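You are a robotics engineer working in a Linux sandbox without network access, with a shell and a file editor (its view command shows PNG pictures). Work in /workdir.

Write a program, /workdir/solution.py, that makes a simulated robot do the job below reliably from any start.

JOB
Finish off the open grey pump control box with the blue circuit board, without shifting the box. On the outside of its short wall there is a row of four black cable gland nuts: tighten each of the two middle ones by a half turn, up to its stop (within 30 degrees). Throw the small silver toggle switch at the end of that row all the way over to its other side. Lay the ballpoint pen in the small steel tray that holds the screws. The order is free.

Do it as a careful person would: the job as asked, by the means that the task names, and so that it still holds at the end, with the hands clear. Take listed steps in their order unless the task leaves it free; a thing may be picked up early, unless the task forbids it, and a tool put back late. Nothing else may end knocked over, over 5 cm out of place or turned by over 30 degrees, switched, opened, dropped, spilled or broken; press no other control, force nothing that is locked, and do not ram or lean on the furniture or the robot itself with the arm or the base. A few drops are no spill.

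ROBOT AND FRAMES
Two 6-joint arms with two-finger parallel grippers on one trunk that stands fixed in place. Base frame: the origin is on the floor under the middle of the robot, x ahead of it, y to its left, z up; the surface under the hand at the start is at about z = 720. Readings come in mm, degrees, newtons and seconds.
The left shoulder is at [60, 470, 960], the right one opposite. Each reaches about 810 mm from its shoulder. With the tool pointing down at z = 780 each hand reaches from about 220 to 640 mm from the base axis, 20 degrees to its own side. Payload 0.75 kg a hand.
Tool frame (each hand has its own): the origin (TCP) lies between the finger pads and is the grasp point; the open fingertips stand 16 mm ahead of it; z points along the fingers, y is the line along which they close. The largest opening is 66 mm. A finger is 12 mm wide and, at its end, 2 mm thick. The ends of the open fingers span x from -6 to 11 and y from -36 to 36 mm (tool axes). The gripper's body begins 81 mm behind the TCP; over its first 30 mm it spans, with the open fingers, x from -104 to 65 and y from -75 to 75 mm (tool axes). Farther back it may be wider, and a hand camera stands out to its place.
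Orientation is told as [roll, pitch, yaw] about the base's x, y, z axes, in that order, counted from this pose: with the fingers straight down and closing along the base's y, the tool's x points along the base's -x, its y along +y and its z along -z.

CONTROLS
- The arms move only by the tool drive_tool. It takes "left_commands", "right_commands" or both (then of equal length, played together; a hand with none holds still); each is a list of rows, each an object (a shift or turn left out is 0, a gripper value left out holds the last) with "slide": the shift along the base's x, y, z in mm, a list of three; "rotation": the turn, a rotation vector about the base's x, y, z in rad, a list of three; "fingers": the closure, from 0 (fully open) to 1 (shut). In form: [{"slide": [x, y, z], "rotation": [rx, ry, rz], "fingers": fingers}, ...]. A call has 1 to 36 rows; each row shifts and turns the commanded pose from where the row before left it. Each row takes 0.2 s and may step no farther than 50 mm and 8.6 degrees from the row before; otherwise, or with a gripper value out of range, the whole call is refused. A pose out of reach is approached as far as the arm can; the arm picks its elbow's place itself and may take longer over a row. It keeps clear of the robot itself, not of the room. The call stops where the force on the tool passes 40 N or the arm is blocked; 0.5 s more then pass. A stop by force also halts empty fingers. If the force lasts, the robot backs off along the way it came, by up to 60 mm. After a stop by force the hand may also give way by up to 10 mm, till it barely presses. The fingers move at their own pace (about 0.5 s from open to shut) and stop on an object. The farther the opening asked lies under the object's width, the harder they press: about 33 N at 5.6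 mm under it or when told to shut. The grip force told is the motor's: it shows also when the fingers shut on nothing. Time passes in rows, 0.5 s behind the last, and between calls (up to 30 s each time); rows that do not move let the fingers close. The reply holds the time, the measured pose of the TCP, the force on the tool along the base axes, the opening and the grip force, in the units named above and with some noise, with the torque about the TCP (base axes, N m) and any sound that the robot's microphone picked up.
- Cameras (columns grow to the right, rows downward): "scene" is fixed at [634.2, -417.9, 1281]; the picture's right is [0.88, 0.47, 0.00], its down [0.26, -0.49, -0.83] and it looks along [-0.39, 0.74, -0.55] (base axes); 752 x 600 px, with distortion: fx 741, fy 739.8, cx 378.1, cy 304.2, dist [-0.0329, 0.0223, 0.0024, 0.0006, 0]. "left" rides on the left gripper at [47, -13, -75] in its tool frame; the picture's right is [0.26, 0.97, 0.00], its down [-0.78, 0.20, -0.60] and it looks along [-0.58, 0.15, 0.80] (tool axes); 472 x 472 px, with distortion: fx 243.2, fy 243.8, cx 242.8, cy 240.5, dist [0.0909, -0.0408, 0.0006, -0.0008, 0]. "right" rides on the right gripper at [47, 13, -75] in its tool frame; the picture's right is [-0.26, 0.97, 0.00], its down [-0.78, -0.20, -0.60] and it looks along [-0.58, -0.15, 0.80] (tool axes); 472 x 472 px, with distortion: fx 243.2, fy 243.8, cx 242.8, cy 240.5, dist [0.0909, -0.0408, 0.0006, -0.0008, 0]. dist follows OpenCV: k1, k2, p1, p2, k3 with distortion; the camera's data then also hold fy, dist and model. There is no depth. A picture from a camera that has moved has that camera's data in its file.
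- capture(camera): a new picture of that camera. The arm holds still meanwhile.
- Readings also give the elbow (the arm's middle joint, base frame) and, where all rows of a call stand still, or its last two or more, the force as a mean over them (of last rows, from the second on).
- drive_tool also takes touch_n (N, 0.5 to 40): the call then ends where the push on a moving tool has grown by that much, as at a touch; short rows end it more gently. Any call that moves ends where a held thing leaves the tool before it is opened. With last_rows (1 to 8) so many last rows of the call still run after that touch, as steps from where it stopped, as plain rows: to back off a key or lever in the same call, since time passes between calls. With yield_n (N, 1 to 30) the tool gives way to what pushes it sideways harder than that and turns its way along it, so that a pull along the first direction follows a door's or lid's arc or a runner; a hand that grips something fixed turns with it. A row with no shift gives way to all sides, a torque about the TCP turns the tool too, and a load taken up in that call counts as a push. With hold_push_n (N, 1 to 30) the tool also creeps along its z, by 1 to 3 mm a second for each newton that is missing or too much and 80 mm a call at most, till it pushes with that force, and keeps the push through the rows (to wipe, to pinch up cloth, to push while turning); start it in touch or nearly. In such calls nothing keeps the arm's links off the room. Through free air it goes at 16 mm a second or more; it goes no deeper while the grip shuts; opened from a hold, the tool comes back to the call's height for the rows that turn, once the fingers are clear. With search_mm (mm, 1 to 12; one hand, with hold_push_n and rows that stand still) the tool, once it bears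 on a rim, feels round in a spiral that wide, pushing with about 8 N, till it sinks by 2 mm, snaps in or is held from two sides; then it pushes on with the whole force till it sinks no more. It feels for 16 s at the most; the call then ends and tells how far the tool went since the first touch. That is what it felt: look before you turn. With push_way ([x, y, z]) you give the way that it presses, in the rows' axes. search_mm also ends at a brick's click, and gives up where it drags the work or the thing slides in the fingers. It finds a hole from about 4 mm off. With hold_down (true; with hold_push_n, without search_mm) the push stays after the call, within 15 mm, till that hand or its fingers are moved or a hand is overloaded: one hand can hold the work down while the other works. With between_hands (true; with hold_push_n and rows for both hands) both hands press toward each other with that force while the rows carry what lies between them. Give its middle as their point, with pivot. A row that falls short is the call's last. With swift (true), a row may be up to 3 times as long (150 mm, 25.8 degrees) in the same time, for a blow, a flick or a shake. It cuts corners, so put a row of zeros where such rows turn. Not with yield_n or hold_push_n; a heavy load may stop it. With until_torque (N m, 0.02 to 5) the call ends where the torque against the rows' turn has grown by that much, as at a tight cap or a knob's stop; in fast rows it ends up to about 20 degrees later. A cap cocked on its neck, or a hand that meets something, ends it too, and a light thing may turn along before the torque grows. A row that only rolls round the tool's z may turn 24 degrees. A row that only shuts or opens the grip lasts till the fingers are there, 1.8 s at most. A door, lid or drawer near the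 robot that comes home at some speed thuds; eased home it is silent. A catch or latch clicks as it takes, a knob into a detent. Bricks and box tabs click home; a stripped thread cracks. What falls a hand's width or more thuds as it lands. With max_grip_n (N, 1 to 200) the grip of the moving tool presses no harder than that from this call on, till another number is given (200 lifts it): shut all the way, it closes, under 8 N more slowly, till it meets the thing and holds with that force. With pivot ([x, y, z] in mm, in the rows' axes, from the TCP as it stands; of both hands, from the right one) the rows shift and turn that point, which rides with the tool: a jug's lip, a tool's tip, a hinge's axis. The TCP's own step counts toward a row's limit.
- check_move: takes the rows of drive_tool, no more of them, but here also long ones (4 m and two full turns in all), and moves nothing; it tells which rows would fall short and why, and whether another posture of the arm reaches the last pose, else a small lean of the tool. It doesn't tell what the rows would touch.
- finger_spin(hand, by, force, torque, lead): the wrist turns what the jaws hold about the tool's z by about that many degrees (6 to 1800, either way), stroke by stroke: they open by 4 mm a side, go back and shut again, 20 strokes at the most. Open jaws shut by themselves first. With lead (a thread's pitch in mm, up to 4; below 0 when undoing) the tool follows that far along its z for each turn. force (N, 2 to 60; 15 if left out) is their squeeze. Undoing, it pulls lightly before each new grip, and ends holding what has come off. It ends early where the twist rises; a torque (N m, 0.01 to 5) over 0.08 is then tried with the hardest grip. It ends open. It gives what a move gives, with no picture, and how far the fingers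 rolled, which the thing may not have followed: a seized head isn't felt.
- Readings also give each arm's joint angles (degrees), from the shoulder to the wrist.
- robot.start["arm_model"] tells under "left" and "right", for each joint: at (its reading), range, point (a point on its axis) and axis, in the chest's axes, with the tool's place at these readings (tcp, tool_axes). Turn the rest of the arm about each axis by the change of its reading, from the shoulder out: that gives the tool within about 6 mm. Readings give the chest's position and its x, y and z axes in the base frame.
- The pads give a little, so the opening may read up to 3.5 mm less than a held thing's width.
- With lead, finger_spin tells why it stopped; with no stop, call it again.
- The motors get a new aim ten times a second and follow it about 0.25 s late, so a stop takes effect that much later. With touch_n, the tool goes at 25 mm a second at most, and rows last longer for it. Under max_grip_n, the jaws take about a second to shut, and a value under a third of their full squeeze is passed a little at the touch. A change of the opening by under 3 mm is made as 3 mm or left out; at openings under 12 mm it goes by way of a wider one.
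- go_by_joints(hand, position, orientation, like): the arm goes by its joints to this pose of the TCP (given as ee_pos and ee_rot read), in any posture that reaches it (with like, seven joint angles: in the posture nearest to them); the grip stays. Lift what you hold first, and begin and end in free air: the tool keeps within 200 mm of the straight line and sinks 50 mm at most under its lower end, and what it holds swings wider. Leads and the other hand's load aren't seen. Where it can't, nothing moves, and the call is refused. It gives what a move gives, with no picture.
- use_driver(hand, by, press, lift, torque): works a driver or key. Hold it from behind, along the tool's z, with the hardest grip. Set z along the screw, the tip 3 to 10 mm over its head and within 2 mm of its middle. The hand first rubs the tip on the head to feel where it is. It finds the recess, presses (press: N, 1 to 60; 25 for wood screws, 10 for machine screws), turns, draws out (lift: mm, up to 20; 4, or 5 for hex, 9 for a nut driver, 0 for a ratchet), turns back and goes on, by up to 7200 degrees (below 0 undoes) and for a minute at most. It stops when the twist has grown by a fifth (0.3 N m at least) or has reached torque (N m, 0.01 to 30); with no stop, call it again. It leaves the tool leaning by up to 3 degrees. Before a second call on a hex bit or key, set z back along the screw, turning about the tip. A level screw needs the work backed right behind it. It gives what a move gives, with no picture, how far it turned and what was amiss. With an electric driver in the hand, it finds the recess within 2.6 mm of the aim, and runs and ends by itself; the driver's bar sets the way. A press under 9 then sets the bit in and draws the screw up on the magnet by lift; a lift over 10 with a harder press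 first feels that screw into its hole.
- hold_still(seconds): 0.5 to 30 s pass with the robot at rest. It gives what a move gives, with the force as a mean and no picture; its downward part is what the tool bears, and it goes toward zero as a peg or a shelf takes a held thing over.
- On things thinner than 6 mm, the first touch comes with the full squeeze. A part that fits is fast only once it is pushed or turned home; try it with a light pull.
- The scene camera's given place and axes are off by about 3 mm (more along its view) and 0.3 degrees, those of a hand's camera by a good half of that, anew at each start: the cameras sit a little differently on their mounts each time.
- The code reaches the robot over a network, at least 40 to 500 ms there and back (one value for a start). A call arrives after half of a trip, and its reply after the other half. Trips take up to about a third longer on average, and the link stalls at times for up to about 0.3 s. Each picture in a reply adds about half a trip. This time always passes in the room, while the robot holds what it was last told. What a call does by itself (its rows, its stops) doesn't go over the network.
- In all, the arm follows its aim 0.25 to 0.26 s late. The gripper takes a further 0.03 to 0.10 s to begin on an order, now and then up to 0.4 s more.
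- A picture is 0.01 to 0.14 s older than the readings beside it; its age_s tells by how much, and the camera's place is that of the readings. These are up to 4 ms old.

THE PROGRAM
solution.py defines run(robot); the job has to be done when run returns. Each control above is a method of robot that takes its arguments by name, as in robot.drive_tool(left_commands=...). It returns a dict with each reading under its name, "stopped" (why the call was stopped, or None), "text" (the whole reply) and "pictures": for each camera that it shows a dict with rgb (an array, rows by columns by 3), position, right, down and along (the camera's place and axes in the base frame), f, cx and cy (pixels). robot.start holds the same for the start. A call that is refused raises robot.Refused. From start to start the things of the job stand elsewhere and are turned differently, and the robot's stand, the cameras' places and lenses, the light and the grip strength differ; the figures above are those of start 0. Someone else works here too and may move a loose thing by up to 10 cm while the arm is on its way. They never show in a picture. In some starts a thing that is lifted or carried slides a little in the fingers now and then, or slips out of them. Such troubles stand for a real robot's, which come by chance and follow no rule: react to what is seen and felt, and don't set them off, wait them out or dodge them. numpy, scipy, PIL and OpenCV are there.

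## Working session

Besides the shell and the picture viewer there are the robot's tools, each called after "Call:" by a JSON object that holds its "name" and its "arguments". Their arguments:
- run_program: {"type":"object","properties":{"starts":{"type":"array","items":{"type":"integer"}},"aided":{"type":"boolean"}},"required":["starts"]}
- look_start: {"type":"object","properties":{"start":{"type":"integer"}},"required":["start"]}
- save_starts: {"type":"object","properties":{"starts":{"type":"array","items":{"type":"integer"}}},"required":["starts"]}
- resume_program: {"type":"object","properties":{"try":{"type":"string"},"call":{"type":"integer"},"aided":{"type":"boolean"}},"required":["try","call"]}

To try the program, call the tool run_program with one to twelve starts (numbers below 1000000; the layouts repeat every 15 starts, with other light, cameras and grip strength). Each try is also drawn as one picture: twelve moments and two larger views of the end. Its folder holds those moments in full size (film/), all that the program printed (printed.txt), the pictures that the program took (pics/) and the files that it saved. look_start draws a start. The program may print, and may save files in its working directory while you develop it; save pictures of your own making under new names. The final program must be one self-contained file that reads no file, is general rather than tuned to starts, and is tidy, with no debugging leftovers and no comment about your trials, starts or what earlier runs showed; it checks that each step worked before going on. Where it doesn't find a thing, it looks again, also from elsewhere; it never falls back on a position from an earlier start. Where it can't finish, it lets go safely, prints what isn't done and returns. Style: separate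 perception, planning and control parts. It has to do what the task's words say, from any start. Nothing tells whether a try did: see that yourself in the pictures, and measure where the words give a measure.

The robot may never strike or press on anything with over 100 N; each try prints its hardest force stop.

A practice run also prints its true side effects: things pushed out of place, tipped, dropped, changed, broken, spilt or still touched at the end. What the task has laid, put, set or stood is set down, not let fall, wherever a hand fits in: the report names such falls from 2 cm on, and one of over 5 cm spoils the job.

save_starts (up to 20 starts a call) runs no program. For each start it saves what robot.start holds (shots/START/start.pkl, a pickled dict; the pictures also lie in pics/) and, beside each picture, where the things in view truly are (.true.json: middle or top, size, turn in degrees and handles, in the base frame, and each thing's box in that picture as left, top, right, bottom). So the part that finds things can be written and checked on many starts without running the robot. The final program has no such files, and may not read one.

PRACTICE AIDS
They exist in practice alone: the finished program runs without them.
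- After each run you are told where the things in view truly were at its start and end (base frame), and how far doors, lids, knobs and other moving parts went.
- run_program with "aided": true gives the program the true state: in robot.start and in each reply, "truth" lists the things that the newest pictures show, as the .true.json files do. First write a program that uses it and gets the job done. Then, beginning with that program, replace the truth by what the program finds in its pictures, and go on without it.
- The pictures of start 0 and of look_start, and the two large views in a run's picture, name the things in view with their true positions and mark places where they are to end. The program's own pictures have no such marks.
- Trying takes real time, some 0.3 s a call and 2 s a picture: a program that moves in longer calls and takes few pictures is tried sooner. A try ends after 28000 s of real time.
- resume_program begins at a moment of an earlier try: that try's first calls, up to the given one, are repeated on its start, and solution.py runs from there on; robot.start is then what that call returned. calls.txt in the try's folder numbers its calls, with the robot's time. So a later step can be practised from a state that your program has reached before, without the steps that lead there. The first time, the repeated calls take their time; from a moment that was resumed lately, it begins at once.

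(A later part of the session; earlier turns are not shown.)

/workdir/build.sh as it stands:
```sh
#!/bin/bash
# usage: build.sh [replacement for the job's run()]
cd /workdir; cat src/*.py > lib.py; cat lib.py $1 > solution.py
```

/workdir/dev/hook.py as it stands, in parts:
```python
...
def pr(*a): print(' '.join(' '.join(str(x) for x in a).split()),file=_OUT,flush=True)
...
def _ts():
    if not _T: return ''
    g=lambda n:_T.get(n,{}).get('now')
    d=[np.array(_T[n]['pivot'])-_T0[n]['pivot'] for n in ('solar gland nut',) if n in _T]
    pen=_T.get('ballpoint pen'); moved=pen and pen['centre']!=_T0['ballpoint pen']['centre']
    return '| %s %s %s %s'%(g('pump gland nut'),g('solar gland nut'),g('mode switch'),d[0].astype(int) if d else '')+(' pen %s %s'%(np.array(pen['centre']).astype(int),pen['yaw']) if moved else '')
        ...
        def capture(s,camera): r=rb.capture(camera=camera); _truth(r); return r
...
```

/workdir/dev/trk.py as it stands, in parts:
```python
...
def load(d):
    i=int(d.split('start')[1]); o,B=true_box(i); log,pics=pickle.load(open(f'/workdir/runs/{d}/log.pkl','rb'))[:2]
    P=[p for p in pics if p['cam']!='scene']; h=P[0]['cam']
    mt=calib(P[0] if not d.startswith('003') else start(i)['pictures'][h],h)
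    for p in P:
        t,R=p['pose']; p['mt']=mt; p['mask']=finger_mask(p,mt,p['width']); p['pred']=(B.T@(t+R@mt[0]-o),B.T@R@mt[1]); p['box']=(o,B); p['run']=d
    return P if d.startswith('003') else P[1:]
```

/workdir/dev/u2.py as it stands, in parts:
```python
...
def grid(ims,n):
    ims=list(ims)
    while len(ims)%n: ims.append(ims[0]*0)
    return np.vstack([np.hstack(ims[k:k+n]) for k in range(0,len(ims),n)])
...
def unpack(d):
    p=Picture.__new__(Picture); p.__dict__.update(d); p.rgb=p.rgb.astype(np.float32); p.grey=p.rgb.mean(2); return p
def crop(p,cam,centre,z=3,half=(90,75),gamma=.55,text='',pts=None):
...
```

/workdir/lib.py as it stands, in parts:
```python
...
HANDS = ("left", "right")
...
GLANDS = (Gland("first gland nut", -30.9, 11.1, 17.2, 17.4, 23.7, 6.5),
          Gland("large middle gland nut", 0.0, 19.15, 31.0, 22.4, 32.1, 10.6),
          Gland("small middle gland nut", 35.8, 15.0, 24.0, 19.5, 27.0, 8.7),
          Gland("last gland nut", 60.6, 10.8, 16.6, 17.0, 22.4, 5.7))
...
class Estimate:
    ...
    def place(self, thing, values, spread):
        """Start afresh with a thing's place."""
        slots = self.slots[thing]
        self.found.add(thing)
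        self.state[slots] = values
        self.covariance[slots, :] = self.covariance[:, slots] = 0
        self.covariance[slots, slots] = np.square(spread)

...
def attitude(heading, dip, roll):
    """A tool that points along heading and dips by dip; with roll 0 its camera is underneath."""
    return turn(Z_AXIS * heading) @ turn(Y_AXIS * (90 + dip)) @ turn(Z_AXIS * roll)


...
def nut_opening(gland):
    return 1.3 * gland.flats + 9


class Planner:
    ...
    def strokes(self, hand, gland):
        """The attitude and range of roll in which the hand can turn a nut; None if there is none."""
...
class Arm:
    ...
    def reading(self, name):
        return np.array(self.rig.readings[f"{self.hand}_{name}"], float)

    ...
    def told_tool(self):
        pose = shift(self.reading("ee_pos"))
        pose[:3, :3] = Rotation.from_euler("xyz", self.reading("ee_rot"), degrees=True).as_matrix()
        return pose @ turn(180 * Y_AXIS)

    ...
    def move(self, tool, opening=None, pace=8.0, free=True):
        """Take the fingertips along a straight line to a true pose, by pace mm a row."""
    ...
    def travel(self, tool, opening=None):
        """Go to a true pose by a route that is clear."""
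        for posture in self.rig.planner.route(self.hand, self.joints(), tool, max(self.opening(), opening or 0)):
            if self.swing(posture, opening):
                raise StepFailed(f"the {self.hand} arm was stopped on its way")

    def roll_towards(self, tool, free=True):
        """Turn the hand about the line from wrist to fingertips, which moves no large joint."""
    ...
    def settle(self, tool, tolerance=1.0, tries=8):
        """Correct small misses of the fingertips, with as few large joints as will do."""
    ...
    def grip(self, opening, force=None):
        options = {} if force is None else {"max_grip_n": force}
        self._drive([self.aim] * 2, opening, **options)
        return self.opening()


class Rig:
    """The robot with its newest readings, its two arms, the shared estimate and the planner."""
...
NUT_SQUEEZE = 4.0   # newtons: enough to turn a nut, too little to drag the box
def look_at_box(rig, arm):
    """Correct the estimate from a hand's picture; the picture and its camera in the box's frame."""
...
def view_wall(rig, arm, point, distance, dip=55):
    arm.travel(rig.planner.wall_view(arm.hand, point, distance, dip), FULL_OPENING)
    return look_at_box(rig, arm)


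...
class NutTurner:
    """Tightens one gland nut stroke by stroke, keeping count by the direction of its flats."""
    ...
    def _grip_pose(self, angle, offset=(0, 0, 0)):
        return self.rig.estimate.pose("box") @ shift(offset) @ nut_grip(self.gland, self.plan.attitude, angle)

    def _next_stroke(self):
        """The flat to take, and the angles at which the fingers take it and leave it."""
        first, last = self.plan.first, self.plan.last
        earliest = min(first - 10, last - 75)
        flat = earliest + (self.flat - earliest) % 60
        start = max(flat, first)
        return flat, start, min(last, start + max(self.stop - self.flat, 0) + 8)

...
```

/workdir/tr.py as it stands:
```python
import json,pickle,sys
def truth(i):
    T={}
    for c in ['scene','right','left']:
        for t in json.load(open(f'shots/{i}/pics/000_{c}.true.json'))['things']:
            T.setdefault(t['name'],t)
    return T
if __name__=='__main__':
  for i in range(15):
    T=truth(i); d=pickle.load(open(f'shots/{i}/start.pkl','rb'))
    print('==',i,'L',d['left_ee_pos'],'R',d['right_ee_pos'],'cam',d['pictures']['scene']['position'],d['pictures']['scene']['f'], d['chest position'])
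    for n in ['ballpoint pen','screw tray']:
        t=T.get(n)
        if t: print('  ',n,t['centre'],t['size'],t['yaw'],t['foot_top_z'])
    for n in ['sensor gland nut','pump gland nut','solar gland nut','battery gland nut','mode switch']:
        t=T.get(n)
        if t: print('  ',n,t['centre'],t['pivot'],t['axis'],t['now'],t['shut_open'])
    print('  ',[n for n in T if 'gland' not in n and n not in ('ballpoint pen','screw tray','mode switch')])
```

Call:
{"name": "run_program", "arguments": {"starts": [5,4,13], "aided": true}}

```text
start 5: the program crashed; ended at 261 s after 109 calls; force stops 0; side effects: mode switch is still touched; picture: runs/010_start5/film.png
truly, at the start (base frame, mm): ballpoint pen middle [378.0, -176.0, 724.0], turned 139.0 degrees; screw tray middle [382.0, -39.0, 728.0], turned -20.0 degrees; pump gland nut middle [592.0, 8.0, 767.0], turned to 0.0 degrees (shut 0.0, open 180.0); solar gland nut middle [602.0, 42.0, 767.0], turned to 0.0 degrees (shut 0.0, open 180.0); mode switch middle [606.0, 85.0, 784.0], turned to -25.0 degrees (shut -25.0, open 25.0); knurled cover screw middle [373.0, -74.0, 728.0], turned 28.0 degrees; knurled cover screw middle [381.0, -52.0, 728.0], turned 28.0 degrees; knurled cover screw middle [389.0, -31.0, 728.0], turned 28.0 degrees; knurled cover screw middle [397.0, -9.0, 728.0], turned 28.0 degrees; black array lead middle [517.0, 282.0, 723.0]; minus array plug middle [551.0, -80.0, 729.0], turned 171.0 degrees; battery gland nut middle [609.0, 66.0, 767.0], turned to 0.0 degrees (shut 0.0, open 180.0); sensor gland nut middle [589.0, -24.0, 767.0], turned to 0.0 degrees (shut 0.0, open 180.0); W fork lug middle [548.0, 355.0, 724.0], turned -33.0 degrees; plus array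 plug middle [519.0, -321.0, 729.0], turned 0.0 degrees; V fork lug middle [580.0, 355.0, 724.0], turned -27.0 degrees
truly, at the end (base frame, mm): ballpoint pen middle [378.0, -176.0, 724.0], turned 139.0 degrees; screw tray middle [382.0, -39.0, 728.0], turned -20.0 degrees; pump gland nut middle [592.0, 8.0, 767.0], turned to 180.0 degrees (shut 0.0, open 180.0); solar gland nut middle [602.0, 42.0, 767.0], turned to 180.0 degrees (shut 0.0, open 180.0); mode switch middle [606.0, 85.0, 772.0], turned to 25.0 degrees (shut -25.0, open 25.0); battery gland nut middle [609.0, 66.0, 767.0], turned to 0.0 degrees (shut 0.0, open 180.0); sensor gland nut middle [589.0, -24.0, 767.0], turned to 0.0 degrees (shut 0.0, open 180.0); speed knob middle [692.0, -61.0, 773.0], turned to 0.0 degrees (shut 0.0, open 270.0); pump control box middle [746.0, 1.0, 759.0], turned -102.0 degrees; minus array plug middle [551.0, -80.0, 729.0], turned 171.0 degrees; timer knob middle [724.0, -67.0, 773.0], turned to 0.0 degrees (shut 0.0, open 270.0); black array lead middle [517.0, 282.0, 723.0]; knurled cover screw middle [373.0, -74.0, 728.0], turned 28.0 degrees; control box cover middle [784.0, -222.0, 731.0], turned -101.0 degrees; plus array plug middle [519.0, -321.0, 729.0], turned 0.0 degrees; P+ fork lug middle [575.0, -455.0, 724.0], turned 114.0 degrees
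truly, parts that move: pump gland nut turns from 0 (shut) to 180 (open) degrees: 0 at the start, 0 to 180 on the way, 180 at the end; solar gland nut turns from 0 (shut) to 180 (open) degrees: 0 at the start, 0 to 180 on the way, 180 at the end; mode switch turns from -25 (shut) to 25 (open) degrees: -25 at the start, -25 to 25 on the way, 25 at the end; battery gland nut turns from 0 (shut) to 180 (open) degrees: 0 at the start, 0 to 0 on the way, 0 at the end; sensor gland nut turns from 0 (shut) to 180 (open) degrees: 0 at the start, 0 to 0 on the way, 0 at the end; speed knob turns from 0 (shut) to 270 (open) degrees: 0 at the start, 0 to 0 on the way, 0 at the end; timer knob turns from 0 (shut) to 270 (open) degrees: 0 at the start, 0 to 0 on the way, 0 at the end; W terminal screw turns from 0 (shut) to 360 (open) degrees: 0 at the start, 0 to 0 on the way, 0 at the end
Traceback (most recent call last):
  File "solution.py", line 1149, in run
    try: _run0(robot)
         ~~~~~^^^^^^^
  File "solution.py", line 1095, in run
    throw_toggle(rig)
    ~~~~~~~~~~~~^^^^^
  File "solution.py", line 1081, in throw_toggle
    look_at_box(rig, arm)
    ~~~~~~~~~~~^^^^^^^^^^
  File "solution.py", line 971, in look_at_box
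    raise StepFailed("the gland row is not seen where it should be")
<run_path>.StepFailed: the gland row is not seen where it should be

start 4: the program crashed; ended at 108 s after 52 calls; force stops 0; side effects: none; picture: runs/010_start4/film.png
truly, at the start (base frame, mm): ballpoint pen middle [564.0, -188.0, 724.0], turned 41.0 degrees; screw tray middle [319.0, 46.0, 728.0], turned -167.0 degrees; pump gland nut middle [590.0, 176.0, 767.0], turned to 0.0 degrees (shut 0.0, open 180.0); solar gland nut middle [572.0, 208.0, 767.0], turned to 0.0 degrees (shut 0.0, open 180.0); mode switch middle [545.0, 241.0, 784.0], turned to -25.0 degrees (shut -25.0, open 25.0); battery gland nut middle [561.0, 230.0, 767.0], turned to 0.0 degrees (shut 0.0, open 180.0); knurled cover screw middle [323.0, 13.0, 728.0], turned -119.0 degrees; B+ terminal screw middle [613.0, 279.0, 766.0], turned to 0.0 degrees (shut 0.0, open 360.0); knurled cover screw middle [318.0, 35.0, 728.0], turned -119.0 degrees; B- terminal screw middle [618.0, 271.0, 766.0], turned to 0.0 degrees (shut 0.0, open 360.0); black array lead middle [342.0, 318.0, 723.0]; P+ terminal screw middle [624.0, 263.0, 766.0], turned to 0.0 degrees (shut 0.0, open 360.0); knurled cover screw middle [313.0, 58.0, 728.0], turned -119.0 degrees; P- terminal screw middle [629.0, 255.0, 766.0], turned to 0.0 degrees (shut 0.0, open 360.0); U terminal screw middle [636.0, 241.0, 766.0], turned to 0.0 degrees (shut 0.0, open 360.0); knurled cover screw middle [308.0, 80.0, 728.0], turned -119.0 degrees
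truly, at the end (base frame, mm): ballpoint pen middle [564.0, -188.0, 724.0], turned 41.0 degrees; screw tray middle [319.0, 46.0, 728.0], turned -167.0 degrees; pump gland nut middle [590.0, 176.0, 767.0], turned to 180.0 degrees (shut 0.0, open 180.0); solar gland nut middle [572.0, 208.0, 767.0], turned to 0.0 degrees (shut 0.0, open 180.0); mode switch middle [545.0, 241.0, 784.0], turned to -25.0 degrees (shut -25.0, open 25.0); battery gland nut middle [561.0, 230.0, 767.0], turned to 0.0 degrees (shut 0.0, open 180.0); sensor gland nut middle [610.0, 152.0, 767.0], turned to 0.0 degrees (shut 0.0, open 180.0); U terminal screw middle [636.0, 241.0, 766.0], turned to 0.0 degrees (shut 0.0, open 360.0); V terminal screw middle [641.0, 233.0, 766.0], turned to 0.0 degrees (shut 0.0, open 360.0); P- terminal screw middle [629.0, 255.0, 766.0], turned to 0.0 degrees (shut 0.0, open 360.0); P+ terminal screw middle [624.0, 263.0, 766.0], turned to 0.0 degrees (shut 0.0, open 360.0); W terminal screw middle [647.0, 225.0, 766.0], turned to 0.0 degrees (shut 0.0, open 360.0); B- terminal screw middle [618.0, 271.0, 766.0], turned to 0.0 degrees (shut 0.0, open 360.0); B+ terminal screw middle [613.0, 279.0, 766.0], turned to 0.0 degrees (shut 0.0, open 360.0); WELL terminal screw middle [656.0, 213.0, 766.0], turned to 0.0 degrees (shut 0.0, open 360.0); COM1 terminal screw middle [661.0, 205.0, 766.0], turned to 0.0 degrees (shut 0.0, open 360.0)
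truly, parts that move: pump gland nut turns from 0 (shut) to 180 (open) degrees: 0 at the start, 0 to 180 on the way, 180 at the end; solar gland nut turns from 0 (shut) to 180 (open) degrees: 0 at the start, 0 to 0 on the way, 0 at the end; mode switch turns from -25 (shut) to 25 (open) degrees: -25 at the start, -25 to -25 on the way, -25 at the end; battery gland nut turns from 0 (shut) to 180 (open) degrees: 0 at the start, 0 to 0 on the way, 0 at the end; B+ terminal screw turns from 0 (shut) to 360 (open) degrees: 0 at the start, 0 to 0 on the way, 0 at the end; B- terminal screw turns from 0 (shut) to 360 (open) degrees: 0 at the start, 0 to 0 on the way, 0 at the end; P+ terminal screw turns from 0 (shut) to 360 (open) degrees: 0 at the start, 0 to 0 on the way, 0 at the end; P- terminal screw turns from 0 (shut) to 360 (open) degrees: 0 at the start, 0 to 0 on the way, 0 at the end
Traceback (most recent call last):
  File "solution.py", line 1149, in run
    try: _run0(robot)
         ~~~~~^^^^^^^
  File "solution.py", line 1094, in run
    for g in GLANDS[1:3]: NutTurner(rig,g).tighten()
                          ~~~~~~~~~~~~~~~~~~~~~~~~^^
  File "solution.py", line 999, in tighten
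    self.flat = self._inspect((140, 85, 55))
                ~~~~~~~~~~~~~^^^^^^^^^^^^^^^
  File "solution.py", line 1021, in _inspect
    raise StepFailed("its flats cannot be made out")
<run_path>.StepFailed: its flats cannot be made out

start 13: the program crashed; ended at 255 s after 114 calls; force stops 0; side effects: mode switch is still touched; picture: runs/010_start13/film.png
truly, at the start (base frame, mm): ballpoint pen middle [227.0, -241.0, 724.0], turned -59.0 degrees; screw tray middle [361.0, 92.0, 728.0], turned 126.0 degrees; pump gland nut middle [542.0, -93.0, 767.0], turned to 0.0 degrees (shut 0.0, open 180.0); solar gland nut middle [552.0, -58.0, 767.0], turned to 0.0 degrees (shut 0.0, open 180.0); mode switch middle [556.0, -15.0, 784.0], turned to -25.0 degrees (shut -25.0, open 25.0); knurled cover screw middle [351.0, 89.0, 728.0], turned 175.0 degrees; knurled cover screw middle [369.0, 102.0, 728.0], turned 175.0 degrees; knurled cover screw middle [332.0, 75.0, 728.0], turned 175.0 degrees; knurled cover screw middle [388.0, 116.0, 728.0], turned 175.0 degrees; black array lead middle [467.0, 182.0, 723.0]; sensor gland nut middle [539.0, -124.0, 767.0], turned to 0.0 degrees (shut 0.0, open 180.0); minus array plug middle [501.0, -180.0, 729.0], turned 171.0 degrees; W fork lug middle [498.0, 255.0, 724.0], turned -33.0 degrees; battery gland nut middle [559.0, -34.0, 767.0], turned to 0.0 degrees (shut 0.0, open 180.0); V fork lug middle [530.0, 255.0, 724.0], turned -27.0 degrees; plus array plug middle [468.0, -421.0, 729.0], turned 0.0 degrees
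truly, at the end (base frame, mm): ballpoint pen middle [227.0, -241.0, 724.0], turned -59.0 degrees; screw tray middle [361.0, 92.0, 728.0], turned 126.0 degrees; pump gland nut middle [542.0, -91.0, 767.0], turned to 180.0 degrees (shut 0.0, open 180.0); solar gland nut middle [552.0, -57.0, 767.0], turned to 180.0 degrees (shut 0.0, open 180.0); mode switch middle [557.0, -14.0, 772.0], turned to 25.0 degrees (shut -25.0, open 25.0); battery gland nut middle [560.0, -33.0, 767.0], turned to 0.0 degrees (shut 0.0, open 180.0); B+ terminal screw middle [632.0, -35.0, 766.0], turned to 0.0 degrees (shut 0.0, open 360.0); B- terminal screw middle [630.0, -45.0, 766.0], turned to 0.0 degrees (shut 0.0, open 360.0); P+ terminal screw middle [628.0, -54.0, 766.0], turned to 0.0 degrees (shut 0.0, open 360.0); P- terminal screw middle [626.0, -64.0, 766.0], turned to 0.0 degrees (shut 0.0, open 360.0); U terminal screw middle [621.0, -79.0, 766.0], turned to 0.0 degrees (shut 0.0, open 360.0); sensor gland nut middle [539.0, -123.0, 767.0], turned to 0.0 degrees (shut 0.0, open 180.0); V terminal screw middle [619.0, -88.0, 766.0], turned to 0.0 degrees (shut 0.0, open 360.0); W terminal screw middle [617.0, -97.0, 766.0], turned to 0.0 degrees (shut 0.0, open 360.0); WELL terminal screw middle [614.0, -112.0, 766.0], turned to 0.0 degrees (shut 0.0, open 360.0); COM1 terminal screw middle [612.0, -122.0, 766.0], turned to 0.0 degrees (shut 0.0, open 360.0)
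truly, parts that move: pump gland nut turns from 0 (shut) to 180 (open) degrees: 0 at the start, 0 to 180 on the way, 180 at the end; solar gland nut turns from 0 (shut) to 180 (open) degrees: 0 at the start, 0 to 180 on the way, 180 at the end; mode switch turns from -25 (shut) to 25 (open) degrees: -25 at the start, -25 to 25 on the way, 25 at the end; sensor gland nut turns from 0 (shut) to 180 (open) degrees: 0 at the start, 0 to 0 on the way, 0 at the end; battery gland nut turns from 0 (shut) to 180 (open) degrees: 0 at the start, 0 to 0 on the way, 0 at the end; TANK terminal screw turns from 0 (shut) to 360 (open) degrees: 0 at the start, 0 to 0 on the way, -0 at the end; COM2 terminal screw turns from 0 (shut) to 360 (open) degrees: 0 at the start, 0 to 0 on the way, -0 at the end; COM1 terminal screw turns from 0 (shut) to 360 (open) degrees: 0 at the start, 0 to 0 on the way, 0 at the end
Traceback (most recent call last):
  File "solution.py", line 1149, in run
    try: _run0(robot)
         ~~~~~^^^^^^^
  File "solution.py", line 1095, in run
    throw_toggle(rig)
    ~~~~~~~~~~~~^^^^^
  File "solution.py", line 1081, in throw_toggle
    look_at_box(rig, arm)
    ~~~~~~~~~~~^^^^^^^^^^
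  File "solution.py", line 971, in look_at_box
    raise StepFailed("the gland row is not seen where it should be")
<run_path>.StepFailed: the gland row is not seen where it should be
```

```bash
cd /workdir && for s in 5 13; do grep -A18 "grip<throw" runs/010_start$s/out.txt | cut -c1-130 | sed 's/move<throw_toggle//; s/w 0.0 | 180.0 180.0//' | tail -14; echo; done; tail -17 runs/010_start4/out.txt | grep -v travel | cut -c1-120
cat > dev/t30.py <<'E'
from u2 import *
L,S=pickle.load(open('../runs/010_start4/log.pkl','rb'))
ims=[]
for e in L[-5:]:
    p=unpack(e['p']); cam=e['fits']['box']
    ims.append(crop(p,cam,[-15,35,0],z=2,half=(100,80)))
L,S=pickle.load(open('../runs/010_start5/log.pkl','rb'))
e=L[-1]; p=unpack(e['p']); ims.append(cv2.resize(p.rgb[:,:,::-1].astype(np.uint8),(400,400))[:320])
cv2.imwrite('../v/a.png',grid(ims,3))
E
cd dev && python3 t30.py
```

```text
l settle<throw_toggle [-23. 79.2 30.1] miss [-0. 0.7 0.1]  -25.0 [0 0 0]
l  [-23.8 78.3 28.5] miss [-0.5 -0.4 1.3]  -25.0 [0 0 0]
l  [-22.5 78.2 26.1] miss [ 0.6 -0.8 1.9]  -25.0 [0 0 0]
l  [-23.6 79.3 23.4] miss [-0.1 0. 2.1]  -24.5 [0 0 0]
l  [-22.2 78.6 23. ] miss [ 1.1 -0.3 4.7]  -24.5 [0 0 0]
l  [-22.2 78.7 22.1] miss [ 1.8 -0.3 6.7]  -21.5 [0 0 0]
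l  [-24.4 79. 14.2] miss [0.2 0. 1.8]  5.1 [0 0 0] heard: click
l  [-22.7 77.5 13.4] miss [ 1.3 -1.3 3.9]  8.3 [0 0 0]
l  [-23.2 78.7 8.8] miss [ 1.1 -0.8 2.3]  25.0 [0 0 0] heard: click
l  [-23.1 78.5 9. ] miss [ 1.3 -1. 5.4]  25.0 [0 0 0]
l  [-22.3 77.1 9.3] miss [ 2.2 -2.6 8.8]  25.0 [0 0 0]
l  [-23. 77.3 8.6] miss [ 2.1 -3.4 11. ]  25.0 [0 0 0]
l  [-22.5 77.2 8.8] miss [ 2.8 -4.3 14.1]  25.0 [0 0 0]
cpu 11

l settle<throw_toggle [-24.4 79.2 29.2] miss [-0.4 0.4 -1.3]  -25.0 [1 1 0]
l settle<throw_toggle [-23.7 78.5 31. ] miss [ 0.1 -0.1 0.6]  -25.0 [1 1 0]
l  [-22.7 78. 28.1] miss [ 0.6 -0.7 0.9]  -25.0 [1 1 0]
l  [-23.9 79.1 24.1] miss [-0.3 -0. -0.2]  -23.9 [1 1 0]
l  [-22.5 78.3 23.7] miss [ 0.7 -0.6 2.4]  -24.5 [1 1 0]
l  [-23.9 78.9 19.6] miss [-0.2 -0.2 1.3]  -11.3 [1 1 0]
l  [-23.6 79. 16.8] miss [-0.2 0. 1.5]  -0.0 [1 1 0] heard: click
l  [-22.3 78.2 15.8] miss [ 0.9 -0.6 3.4]  0.4 [1 1 0]
l  [-24.1 80.1 8.6] miss [-0.3 1. -0.9]  25.0 [1 1 0] heard: click
l  [-22.6 78.3 9. ] miss [0.7 0. 2.5]  25.0 [1 1 0]
l  [-21.2 76.9 9.6] miss [ 2.5 -1.6 6.1]  25.0 [1 1 0]
l  [-22.1 77. 8.6] miss [ 3. -2.7 8. ]  25.0 [1 1 0]
l  [-22.3 76.8 8.6] miss [ 3.5 -3.8 11. ]  25.0 [1 1 0]
l  [-22.4 76.9 8.4] miss [ 4. -4.9 13.7]  25.0 [1 1 0]

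angle 0.0 23
look 14 left box [-0.5 1.1 0.4 0.2 -0.3 0.2] sup 0.7 strain 3.4
angle 35.8 None
look 15 left box [ 0.2 -0. 0.1 0. -0.1 -0. ] sup 0.7 strain 0.1
angle 35.8 None
look 16 left box [ 0.5 0. -0.1 -0. -0.1 0. ] sup 0.61 strain 0.5
angle 35.8 None
look 17 left box [-0.6 -0.2 0.5 0. 0.2 0.2] sup 0.68 strain 0.6
angle 35.8 None
look 18 left box [ 0.6 -0.1 -0.7 0.2 -0.1 -0.2] sup 0.77 strain 0.6
angle 35.8 None
cpu 6
```

View /workdir/v/a.png

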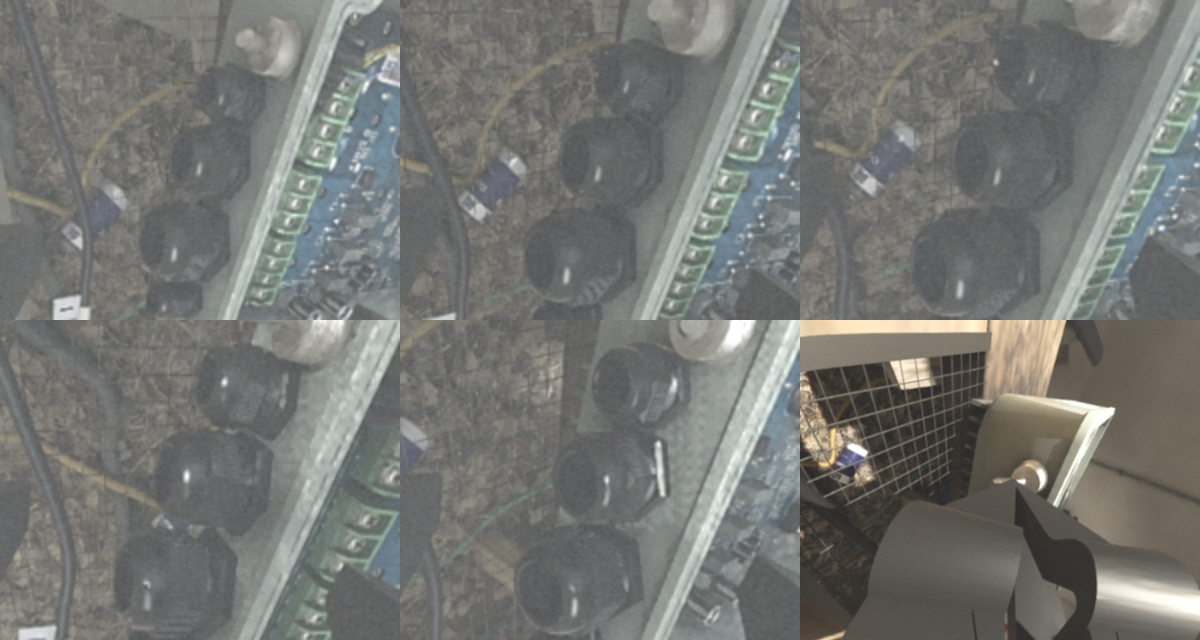

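```bash
cd /workdir && cat > dev/x5.py <<'E'

def run(robot):
    T={t['name']:t for t in robot.start['truth']}
    t=T['pump gland nut']; yaw=np.degrees(np.arctan2(t['axis'][1],t['axis'][0]))
    rig=Rig(robot); E=rig.estimate; E.place('box',np.r_[t['pivot'],yaw],[5,5,.5,1.5])
    for h in HANDS: rig.capture(h)
    for g,f0,nm in ((GLANDS[1],21,'pump gland nut'),(GLANDS[2],5,'solar gland nut')):
        self=NutTurner(rig,g); arm=self.arm
        for d in (140,70): view_wall(rig,arm,self.middle,d,55)
        self.flat=f0; self.stop=f0+180+25
        self.plan=rig.planner.strokes(arm.hand,g)
        pr('PLAN',self.plan.first,self.plan.last,self.plan.attitude[:3,2]*100)
        opening, standoff = nut_opening(self.gland), -26 * self.plan.attitude[:3, 2] * [1, 1, 0.4]
        start = end = self._next_stroke()[1]
        arm.travel(self._grip_pose(start, standoff), opening)
        look_at_box(self.rig, arm)
        arm.settle(self._grip_pose(start, standoff), 1.5)
        arm.move(self._grip_pose(start), pace=4)
        for _ in range(8):
            flat, start, end = self._next_stroke()
            arm.roll_towards(self._grip_pose(start))
            look_at_box(self.rig, arm)
            arm.settle(self._grip_pose(start)); arm.grip(0, NUT_SQUEEZE)
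            rec=[]
            def note(a): rec.append('%d:%d/%.1f/%d'%(self.flat+a-flat-f0,_T[nm]['now'],arm.opening()-g.flats,100*arm.reading('wrist_torque')@arm.told_tool()[:3,2]))
            note(start)
            for a in np.linspace(start,end,int((end-start)/10)+2)[1:]:
                arm.roll_towards(self._grip_pose(a), free=False); note(a)
            self.flat += end - flat
            arm.grip(opening)
            pr('STROKE',int(start),*rec,_ts()[-8:])
            look_at_box(self.rig, arm)
            if self.flat > self.stop + 2: break
            arm.settle(self._grip_pose(end), 1.8)
        arm.move(self._grip_pose(end, standoff), pace=4)
E
./build.sh "dev/x5.py dev/hook.py"
```

```text
(no output)
```

Call:
{"name": "run_program", "arguments": {"starts": [4,6,20], "aided": true}}

```text
start 4: the program ran to its end; ended at 238 s after 117 calls; force stops 0; side effects: none; picture: runs/011_start4/film.png
truly, at the start (base frame, mm): ballpoint pen middle [564.0, -188.0, 724.0], turned 41.0 degrees; screw tray middle [319.0, 46.0, 728.0], turned -167.0 degrees; pump gland nut middle [590.0, 176.0, 767.0], turned to 0.0 degrees (shut 0.0, open 180.0); solar gland nut middle [572.0, 208.0, 767.0], turned to 0.0 degrees (shut 0.0, open 180.0); mode switch middle [545.0, 241.0, 784.0], turned to -25.0 degrees (shut -25.0, open 25.0); battery gland nut middle [561.0, 230.0, 767.0], turned to 0.0 degrees (shut 0.0, open 180.0); knurled cover screw middle [323.0, 13.0, 728.0], turned -119.0 degrees; B+ terminal screw middle [613.0, 279.0, 766.0], turned to 0.0 degrees (shut 0.0, open 360.0); knurled cover screw middle [318.0, 35.0, 728.0], turned -119.0 degrees; B- terminal screw middle [618.0, 271.0, 766.0], turned to 0.0 degrees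 (shut 0.0, open 360.0); black array lead middle [342.0, 318.0, 723.0]; P+ terminal screw middle [624.0, 263.0, 766.0], turned to 0.0 degrees (shut 0.0, open 360.0); knurled cover screw middle [313.0, 58.0, 728.0], turned -119.0 degrees; P- terminal screw middle [629.0, 255.0, 766.0], turned to 0.0 degrees (shut 0.0, open 360.0); U terminal screw middle [636.0, 241.0, 766.0], turned to 0.0 degrees (shut 0.0, open 360.0); knurled cover screw middle [308.0, 80.0, 728.0], turned -119.0 degrees
truly, at the end (base frame, mm): ballpoint pen middle [564.0, -188.0, 724.0], turned 41.0 degrees; screw tray middle [319.0, 46.0, 728.0], turned -167.0 degrees; pump gland nut middle [590.0, 176.0, 767.0], turned to 180.0 degrees (shut 0.0, open 180.0); solar gland nut middle [573.0, 208.0, 767.0], turned to 180.0 degrees (shut 0.0, open 180.0); mode switch middle [545.0, 241.0, 784.0], turned to -25.0 degrees (shut -25.0, open 25.0); battery gland nut middle [561.0, 229.0, 767.0], turned to 0.0 degrees (shut 0.0, open 180.0); sensor gland nut middle [610.0, 152.0, 767.0], turned to 0.0 degrees (shut 0.0, open 180.0); U terminal screw middle [636.0, 241.0, 766.0], turned to 0.0 degrees (shut 0.0, open 360.0); V terminal screw middle [642.0, 233.0, 766.0], turned to 0.0 degrees (shut 0.0, open 360.0); P- terminal screw middle [629.0, 255.0, 766.0], turned to 0.0 degrees (shut 0.0, open 360.0); W terminal screw middle [647.0, 225.0, 766.0], turned to 0.0 degrees (shut 0.0, open 360.0); P+ terminal screw middle [624.0, 263.0, 766.0], turned to 0.0 degrees (shut 0.0, open 360.0); B- terminal screw middle [618.0, 271.0, 766.0], turned to 0.0 degrees (shut 0.0, open 360.0); WELL terminal screw middle [656.0, 213.0, 766.0], turned to 0.0 degrees (shut 0.0, open 360.0); B+ terminal screw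 middle [613.0, 279.0, 766.0], turned to 0.0 degrees (shut 0.0, open 360.0); COM1 terminal screw middle [661.0, 205.0, 766.0], turned to 0.0 degrees (shut 0.0, open 360.0)
truly, parts that move: pump gland nut turns from 0 (shut) to 180 (open) degrees: 0 at the start, 0 to 180 on the way, 180 at the end; solar gland nut turns from 0 (shut) to 180 (open) degrees: 0 at the start, 0 to 180 on the way, 180 at the end; mode switch turns from -25 (shut) to 25 (open) degrees: -25 at the start, -25 to -25 on the way, -25 at the end; battery gland nut turns from 0 (shut) to 180 (open) degrees: 0 at the start, 0 to 0 on the way, 0 at the end; B+ terminal screw turns from 0 (shut) to 360 (open) degrees: 0 at the start, 0 to 0 on the way, 0 at the end; B- terminal screw turns from 0 (shut) to 360 (open) degrees: 0 at the start, 0 to 0 on the way, 0 at the end; P+ terminal screw turns from 0 (shut) to 360 (open) degrees: 0 at the start, 0 to 0 on the way, 0 at the end; P- terminal screw turns from 0 (shut) to 360 (open) degrees: 0 at the start, 0 to 0 on the way, 0 at the end

start 6: the program ran to its end; ended at 290 s after 142 calls; force stops 0; side effects: none; picture: runs/011_start6/film.png
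truly, at the start (base frame, mm): ballpoint pen middle [223.0, -68.0, 724.0], turned 53.0 degrees; screw tray middle [345.0, 100.0, 728.0], turned -178.0 degrees; pump gland nut middle [530.0, -166.0, 767.0], turned to 0.0 degrees (shut 0.0, open 180.0); solar gland nut middle [561.0, -148.0, 767.0], turned to 0.0 degrees (shut 0.0, open 180.0); mode switch middle [595.0, -121.0, 784.0], turned to -25.0 degrees (shut -25.0, open 25.0); knurled cover screw middle [342.0, 90.0, 728.0], turned -130.0 degrees; knurled cover screw middle [343.0, 67.0, 728.0], turned -130.0 degrees; knurled cover screw middle [341.0, 113.0, 728.0], turned -130.0 degrees; knurled cover screw middle [340.0, 136.0, 728.0], turned -130.0 degrees; sensor gland nut middle [506.0, -186.0, 767.0], turned to 0.0 degrees (shut 0.0, open 180.0); minus array plug middle [440.0, -199.0, 729.0], turned 127.0 degrees; TANK terminal screw middle [542.0, -247.0, 766.0], turned to 0.0 degrees (shut 0.0, open 360.0); speed knob middle [552.0, -285.0, 773.0], turned to 0.0 degrees (shut 0.0, open 270.0); COM2 terminal screw middle [550.0, -242.0, 766.0], turned to 0.0 degrees (shut 0.0, open 360.0); plus array plug middle [246.0, -346.0, 729.0], turned -45.0 degrees; COM1 terminal screw middle [558.0, -236.0, 766.0], turned to 0.0 degrees (shut 0.0, open 360.0)
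truly, at the end (base frame, mm): ballpoint pen middle [223.0, -68.0, 724.0], turned 53.0 degrees; screw tray middle [345.0, 100.0, 728.0], turned -178.0 degrees; pump gland nut middle [530.0, -166.0, 767.0], turned to 180.0 degrees (shut 0.0, open 180.0); solar gland nut middle [561.0, -148.0, 767.0], turned to 67.2 degrees (shut 0.0, open 180.0); mode switch middle [595.0, -121.0, 784.0], turned to -25.0 degrees (shut -25.0, open 25.0); battery gland nut middle [583.0, -137.0, 767.0], turned to 0.0 degrees (shut 0.0, open 180.0); sensor gland nut middle [506.0, -186.0, 767.0], turned to 0.0 degrees (shut 0.0, open 180.0); V terminal screw middle [587.0, -217.0, 766.0], turned to 0.0 degrees (shut 0.0, open 360.0); U terminal screw middle [595.0, -212.0, 766.0], turned to 0.0 degrees (shut 0.0, open 360.0); W terminal screw middle [579.0, -223.0, 766.0], turned to 0.0 degrees (shut 0.0, open 360.0); P- terminal screw middle [609.0, -205.0, 766.0], turned to 0.0 degrees (shut 0.0, open 360.0); WELL terminal screw middle [566.0, -231.0, 766.0], turned to 0.0 degrees (shut 0.0, open 360.0); P+ terminal screw middle [617.0, -199.0, 766.0], turned to 0.0 degrees (shut 0.0, open 360.0); COM1 terminal screw middle [558.0, -237.0, 766.0], turned to 0.0 degrees (shut 0.0, open 360.0); B- terminal screw middle [625.0, -194.0, 766.0], turned to 0.0 degrees (shut 0.0, open 360.0); COM2 terminal screw middle [550.0, -242.0, 766.0], turned to 0.0 degrees (shut 0.0, open 360.0)
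truly, parts that move: pump gland nut turns from 0 (shut) to 180 (open) degrees: 0 at the start, 0 to 180 on the way, 180 at the end; solar gland nut turns from 0 (shut) to 180 (open) degrees: 0 at the start, 0 to 70.6 on the way, 67.2 at the end; mode switch turns from -25 (shut) to 25 (open) degrees: -25 at the start, -25 to -25 on the way, -25 at the end; sensor gland nut turns from 0 (shut) to 180 (open) degrees: 0 at the start, 0 to 0 on the way, 0 at the end; TANK terminal screw turns from 0 (shut) to 360 (open) degrees: 0 at the start, 0 to 0 on the way, -0 at the end; speed knob turns from 0 (shut) to 270 (open) degrees: 0 at the start, 0 to 0 on the way, 0 at the end; COM2 terminal screw turns from 0 (shut) to 360 (open) degrees: 0 at the start, 0 to 0 on the way, 0 at the end; COM1 terminal screw turns from 0 (shut) to 360 (open) degrees: 0 at the start, 0 to 0 on the way, 0 at the end

start 20: the program ran to its end; ended at 233 s after 128 calls; force stops 0; side effects: none; picture: runs/011_start20/film.png
truly, at the start (base frame, mm): ballpoint pen middle [378.0, -176.0, 724.0], turned 139.0 degrees; screw tray middle [382.0, -39.0, 728.0], turned -20.0 degrees; pump gland nut middle [592.0, 7.0, 767.0], turned to 0.0 degrees (shut 0.0, open 180.0); solar gland nut middle [602.0, 42.0, 767.0], turned to 0.0 degrees (shut 0.0, open 180.0); mode switch middle [606.0, 85.0, 784.0], turned to -25.0 degrees (shut -25.0, open 25.0); black array lead middle [517.0, 282.0, 723.0]; W fork lug middle [548.0, 355.0, 724.0], turned -33.0 degrees; V fork lug middle [580.0, 355.0, 724.0], turned -27.0 degrees; U fork lug middle [612.0, 355.0, 724.0], turned -22.0 degrees; battery gland nut middle [609.0, 66.0, 767.0], turned to 0.0 degrees (shut 0.0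, open 180.0); knurled cover screw middle [373.0, -74.0, 728.0], turned 28.0 degrees; knurled cover screw middle [381.0, -52.0, 728.0], turned 28.0 degrees; knurled cover screw middle [389.0, -31.0, 728.0], turned 28.0 degrees; knurled cover screw middle [397.0, -9.0, 728.0], turned 28.0 degrees; sensor gland nut middle [589.0, -24.0, 767.0], turned to 0.0 degrees (shut 0.0, open 180.0); B- terminal screw middle [679.0, 54.0, 766.0], turned to 0.0 degrees (shut 0.0, open 360.0)
truly, at the end (base frame, mm): ballpoint pen middle [378.0, -176.0, 724.0], turned 139.0 degrees; screw tray middle [382.0, -39.0, 728.0], turned -20.0 degrees; pump gland nut middle [593.0, 5.0, 767.0], turned to 179.7 degrees (shut 0.0, open 180.0); solar gland nut middle [602.0, 40.0, 767.0], turned to 180.0 degrees (shut 0.0, open 180.0); mode switch middle [606.0, 83.0, 784.0], turned to -25.0 degrees (shut -25.0, open 25.0); battery gland nut middle [609.0, 63.0, 767.0], turned to 0.0 degrees (shut 0.0, open 180.0); sensor gland nut middle [590.0, -26.0, 767.0], turned to 0.0 degrees (shut 0.0, open 180.0); U terminal screw middle [671.0, 19.0, 766.0], turned to 0.0 degrees (shut 0.0, open 360.0); V terminal screw middle [669.0, 9.0, 766.0], turned to 0.0 degrees (shut 0.0, open 360.0); P- terminal screw middle [676.0, 34.0, 766.0], turned to 0.0 degrees (shut 0.0, open 360.0); W terminal screw middle [667.0, 0.0, 766.0], turned to 0.0 degrees (shut 0.0, open 360.0); P+ terminal screw middle [678.0, 43.0, 766.0], turned to 0.0 degrees (shut 0.0, open 360.0); B- terminal screw middle [680.0, 53.0, 766.0], turned to 0.0 degrees (shut 0.0, open 360.0); WELL terminal screw middle [665.0, -15.0, 766.0], turned to 0.0 degrees (shut 0.0, open 360.0); COM1 terminal screw middle [663.0, -25.0, 766.0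], turned to 0.0 degrees (shut 0.0, open 360.0); COM2 terminal screw middle [661.0, -34.0, 766.0], turned to 0.0 degrees (shut 0.0, open 360.0)
truly, parts that move: pump gland nut turns from 0 (shut) to 180 (open) degrees: 0 at the start, 0 to 180 on the way, 179.7 at the end; solar gland nut turns from 0 (shut) to 180 (open) degrees: 0 at the start, 0 to 180 on the way, 180 at the end; mode switch turns from -25 (shut) to 25 (open) degrees: -25 at the start, -25 to -25 on the way, -25 at the end; battery gland nut turns from 0 (shut) to 180 (open) degrees: 0 at the start, 0 to 0 on the way, 0 at the end; sensor gland nut turns from 0 (shut) to 180 (open) degrees: 0 at the start, 0 to 0 on the way, 0 at the end; B- terminal screw turns from 0 (shut) to 360 (open) degrees: 0 at the start, 0 to 0 on the way, 0 at the end; P+ terminal screw turns from 0 (shut) to 360 (open) degrees: 0 at the start, 0 to 0 on the way, 0 at the end; P- terminal screw turns from 0 (shut) to 360 (open) degrees: 0 at the start, 0 to 0 on the way, 0 at the end
```

```bash
cd /workdir && for s in 4 6 20; do grep -E "PLAN|STROKE" runs/011_start$s/out.txt; echo; done
```

```text
PLAN -33.0 33.0 [ 88.3 0. -46.9]
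STROKE -33 6:1/1.5/4 15:11/1.7/2 24:22/1.7/-1 34:35/1.7/-7 43:44/1.5/1 53:54/1.2/2 62:63/0.9/0 72:73/0.6/0 [0 0 0]
STROKE -27 72:72/1.2/4 80:81/1.2/2 89:90/1.2/2 97:98/1.2/-5 106:107/1.2/1 114:116/0.9/1 123:124/0.3/1 132:132/0.0/-9 [0 0 0]
STROKE -27 132:133/1.2/4 140:141/1.4/-5 149:150/1.5/-3 157:158/1.5/2 166:167/1.4/-1 174:176/1.1/0 183:180/1.2/-8 192:180/1.9/-7 [0 0 0]
STROKE -27 192:180/2.4/10 199:180/2.9/-10 206:180/3.9/0 213:180/3.9/-3 1 -1 0]
PLAN -32.0 34.0 [ 88.3 0. -46.9]
STROKE 5 0:0/2.4/4 9:6/1.6/-9 19:15/1.2/0 29:24/0.9/0 1 -1 0]
STROKE -26 29:24/0.8/3 37:33/1.1/-3 46:42/1.1/1 54:51/1.1/1 63:60/0.9/3 71:68/0.6/-5 80:75/0.3/0 89:83/0.1/-1 1 -1 0]
STROKE -26 89:83/1.1/3 97:94/1.2/-6 106:103/1.3/-5 114:111/1.3/-11 123:119/1.1/-6 131:128/0.8/1 140:136/0.4/0 149:143/0.1/-4 1 -1 0]
STROKE -26 149:144/0.8/8 157:154/0.9/-7 166:162/1.1/-10 174:171/0.9/0 183:180/0.8/-3 191:180/1.1/1 200:180/1.3/-4 209:180/1.3/0 1 -1 0]

PLAN -24.6 41.4 [ 84. 27.3 -46.9]
STROKE 21 0:0/3.0/-3 6:7/2.8/-9 13:13/2.2/-6 20:20/1.7/-9 [0 0 0]
STROKE -18 20:17/0.1/3 28:26/0.1/-4 37:36/0.3/-11 46:46/0.3/-8 54:51/-1.6/0 63:55/-4.0/-3 71:63/-7.0/-8 80:73/-12.1/-11 [0 0 0]
STROKE -18 80:73/1.4/-6 88:81/1.4/-2 97:90/1.7/-1 106:100/1.9/-5 114:112/2.2/-6 123:124/1.9/-14 131:133/1.7/-10 140:140/-2.6/-3 [0 0 0]
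STROKE -18 140:140/-0.2/-1 148:148/-0.2/-10 157:158/0.1/-13 166:166/-0.2/-11 174:169/-2.6/-7 183:172/-6.7/0 191:178/-9.1/-9 200:180/-14.8/-5 [0 0 0]
STROKE -18 200:180/2.8/-12 206:180/3.0/-4 213:180/3.6/-4 [0 0 0]
PLAN -15.399999999999999 34.6 [ 79.5 32.1 -51.5]
STROKE 5 0:0/1.9/-3 9:4/0.8/-4 19:6/-4.0/1 29:9/-10.2/-8 [0 0 0]
STROKE -15 39:8/2.5/-6 47:13/2.7/-5 56:13/3.3/-1 64:13/2.7/-6 72:13/1.9/-9 81:16/-0.5/0 89:25/-2.9/-1 [0 0 0]
STROKE -15 99:25/1.7/-2 107:31/1.9/-5 116:39/2.2/-15 124:48/2.5/-13 132:60/2.7/0 141:61/0.8/3 149:67/-1.9/-8 [0 0 0]
STROKE -15 159:67/2.2/0 167:70/2.7/-15 176:70/2.7/-10 184:65/-2.9/10 192:65/-6.7/7 201:67/-8.1/-7 209:67/-10.5/-10 [0 0 0]

PLAN -33.0 33.0 [ 88.3 0. -46.9]
STROKE -33 6:0/2.4/-2 15:10/2.4/-12 24:23/2.6/-15 34:34/2.4/-12 43:44/2.4/-13 53:52/1.9/-15 62:60/1.4/-10 72:67/1.2/2 [0 0 0]
STROKE -27 72:68/1.2/0 80:77/1.4/-12 89:88/1.4/-12 97:98/1.4/-14 106:106/1.2/-13 114:114/0.9/-6 123:121/0.7/5 132:127/0.7/3 [0 0 0]
STROKE -27 132:127/1.4/-3 140:136/1.6/-11 149:147/1.6/0 157:157/1.6/-5 166:166/1.4/-6 174:175/1.2/-3 183:180/0.9/0 192:180/1.4/-16 [0 0 0]
STROKE -27 192:180/2.6/5 199:180/3.1/-8 206:180/4.3/-9 213:180/4.8/2 1 -1 0]
PLAN -32.0 34.0 [ 88.3 0. -46.9]
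STROKE 5 0:0/1.9/-5 9:5/1.2/9 19:15/1.0/7 29:21/1.0/2 1 -1 0]
STROKE -26 29:22/1.7/-8 37:33/1.4/-9 46:42/1.7/-15 54:51/1.7/-8 63:59/1.4/-15 71:67/1.2/1 80:76/0.7/3 89:83/0.5/1 1 -2 0]
STROKE -26 89:83/1.7/1 97:93/1.9/-3 106:102/2.2/-17 114:110/1.9/-15 123:119/1.9/2 131:126/1.7/-17 140:135/1.0/5 149:141/0.7/0 1 -2 0]
STROKE -26 149:141/2.4/4 157:150/2.6/1 166:160/2.9/-10 174:168/3.1/-2 183:178/2.9/-7 191:180/2.9/-14 200:180/3.1/-1 209:180/2.9/0 1 -2 0]
```

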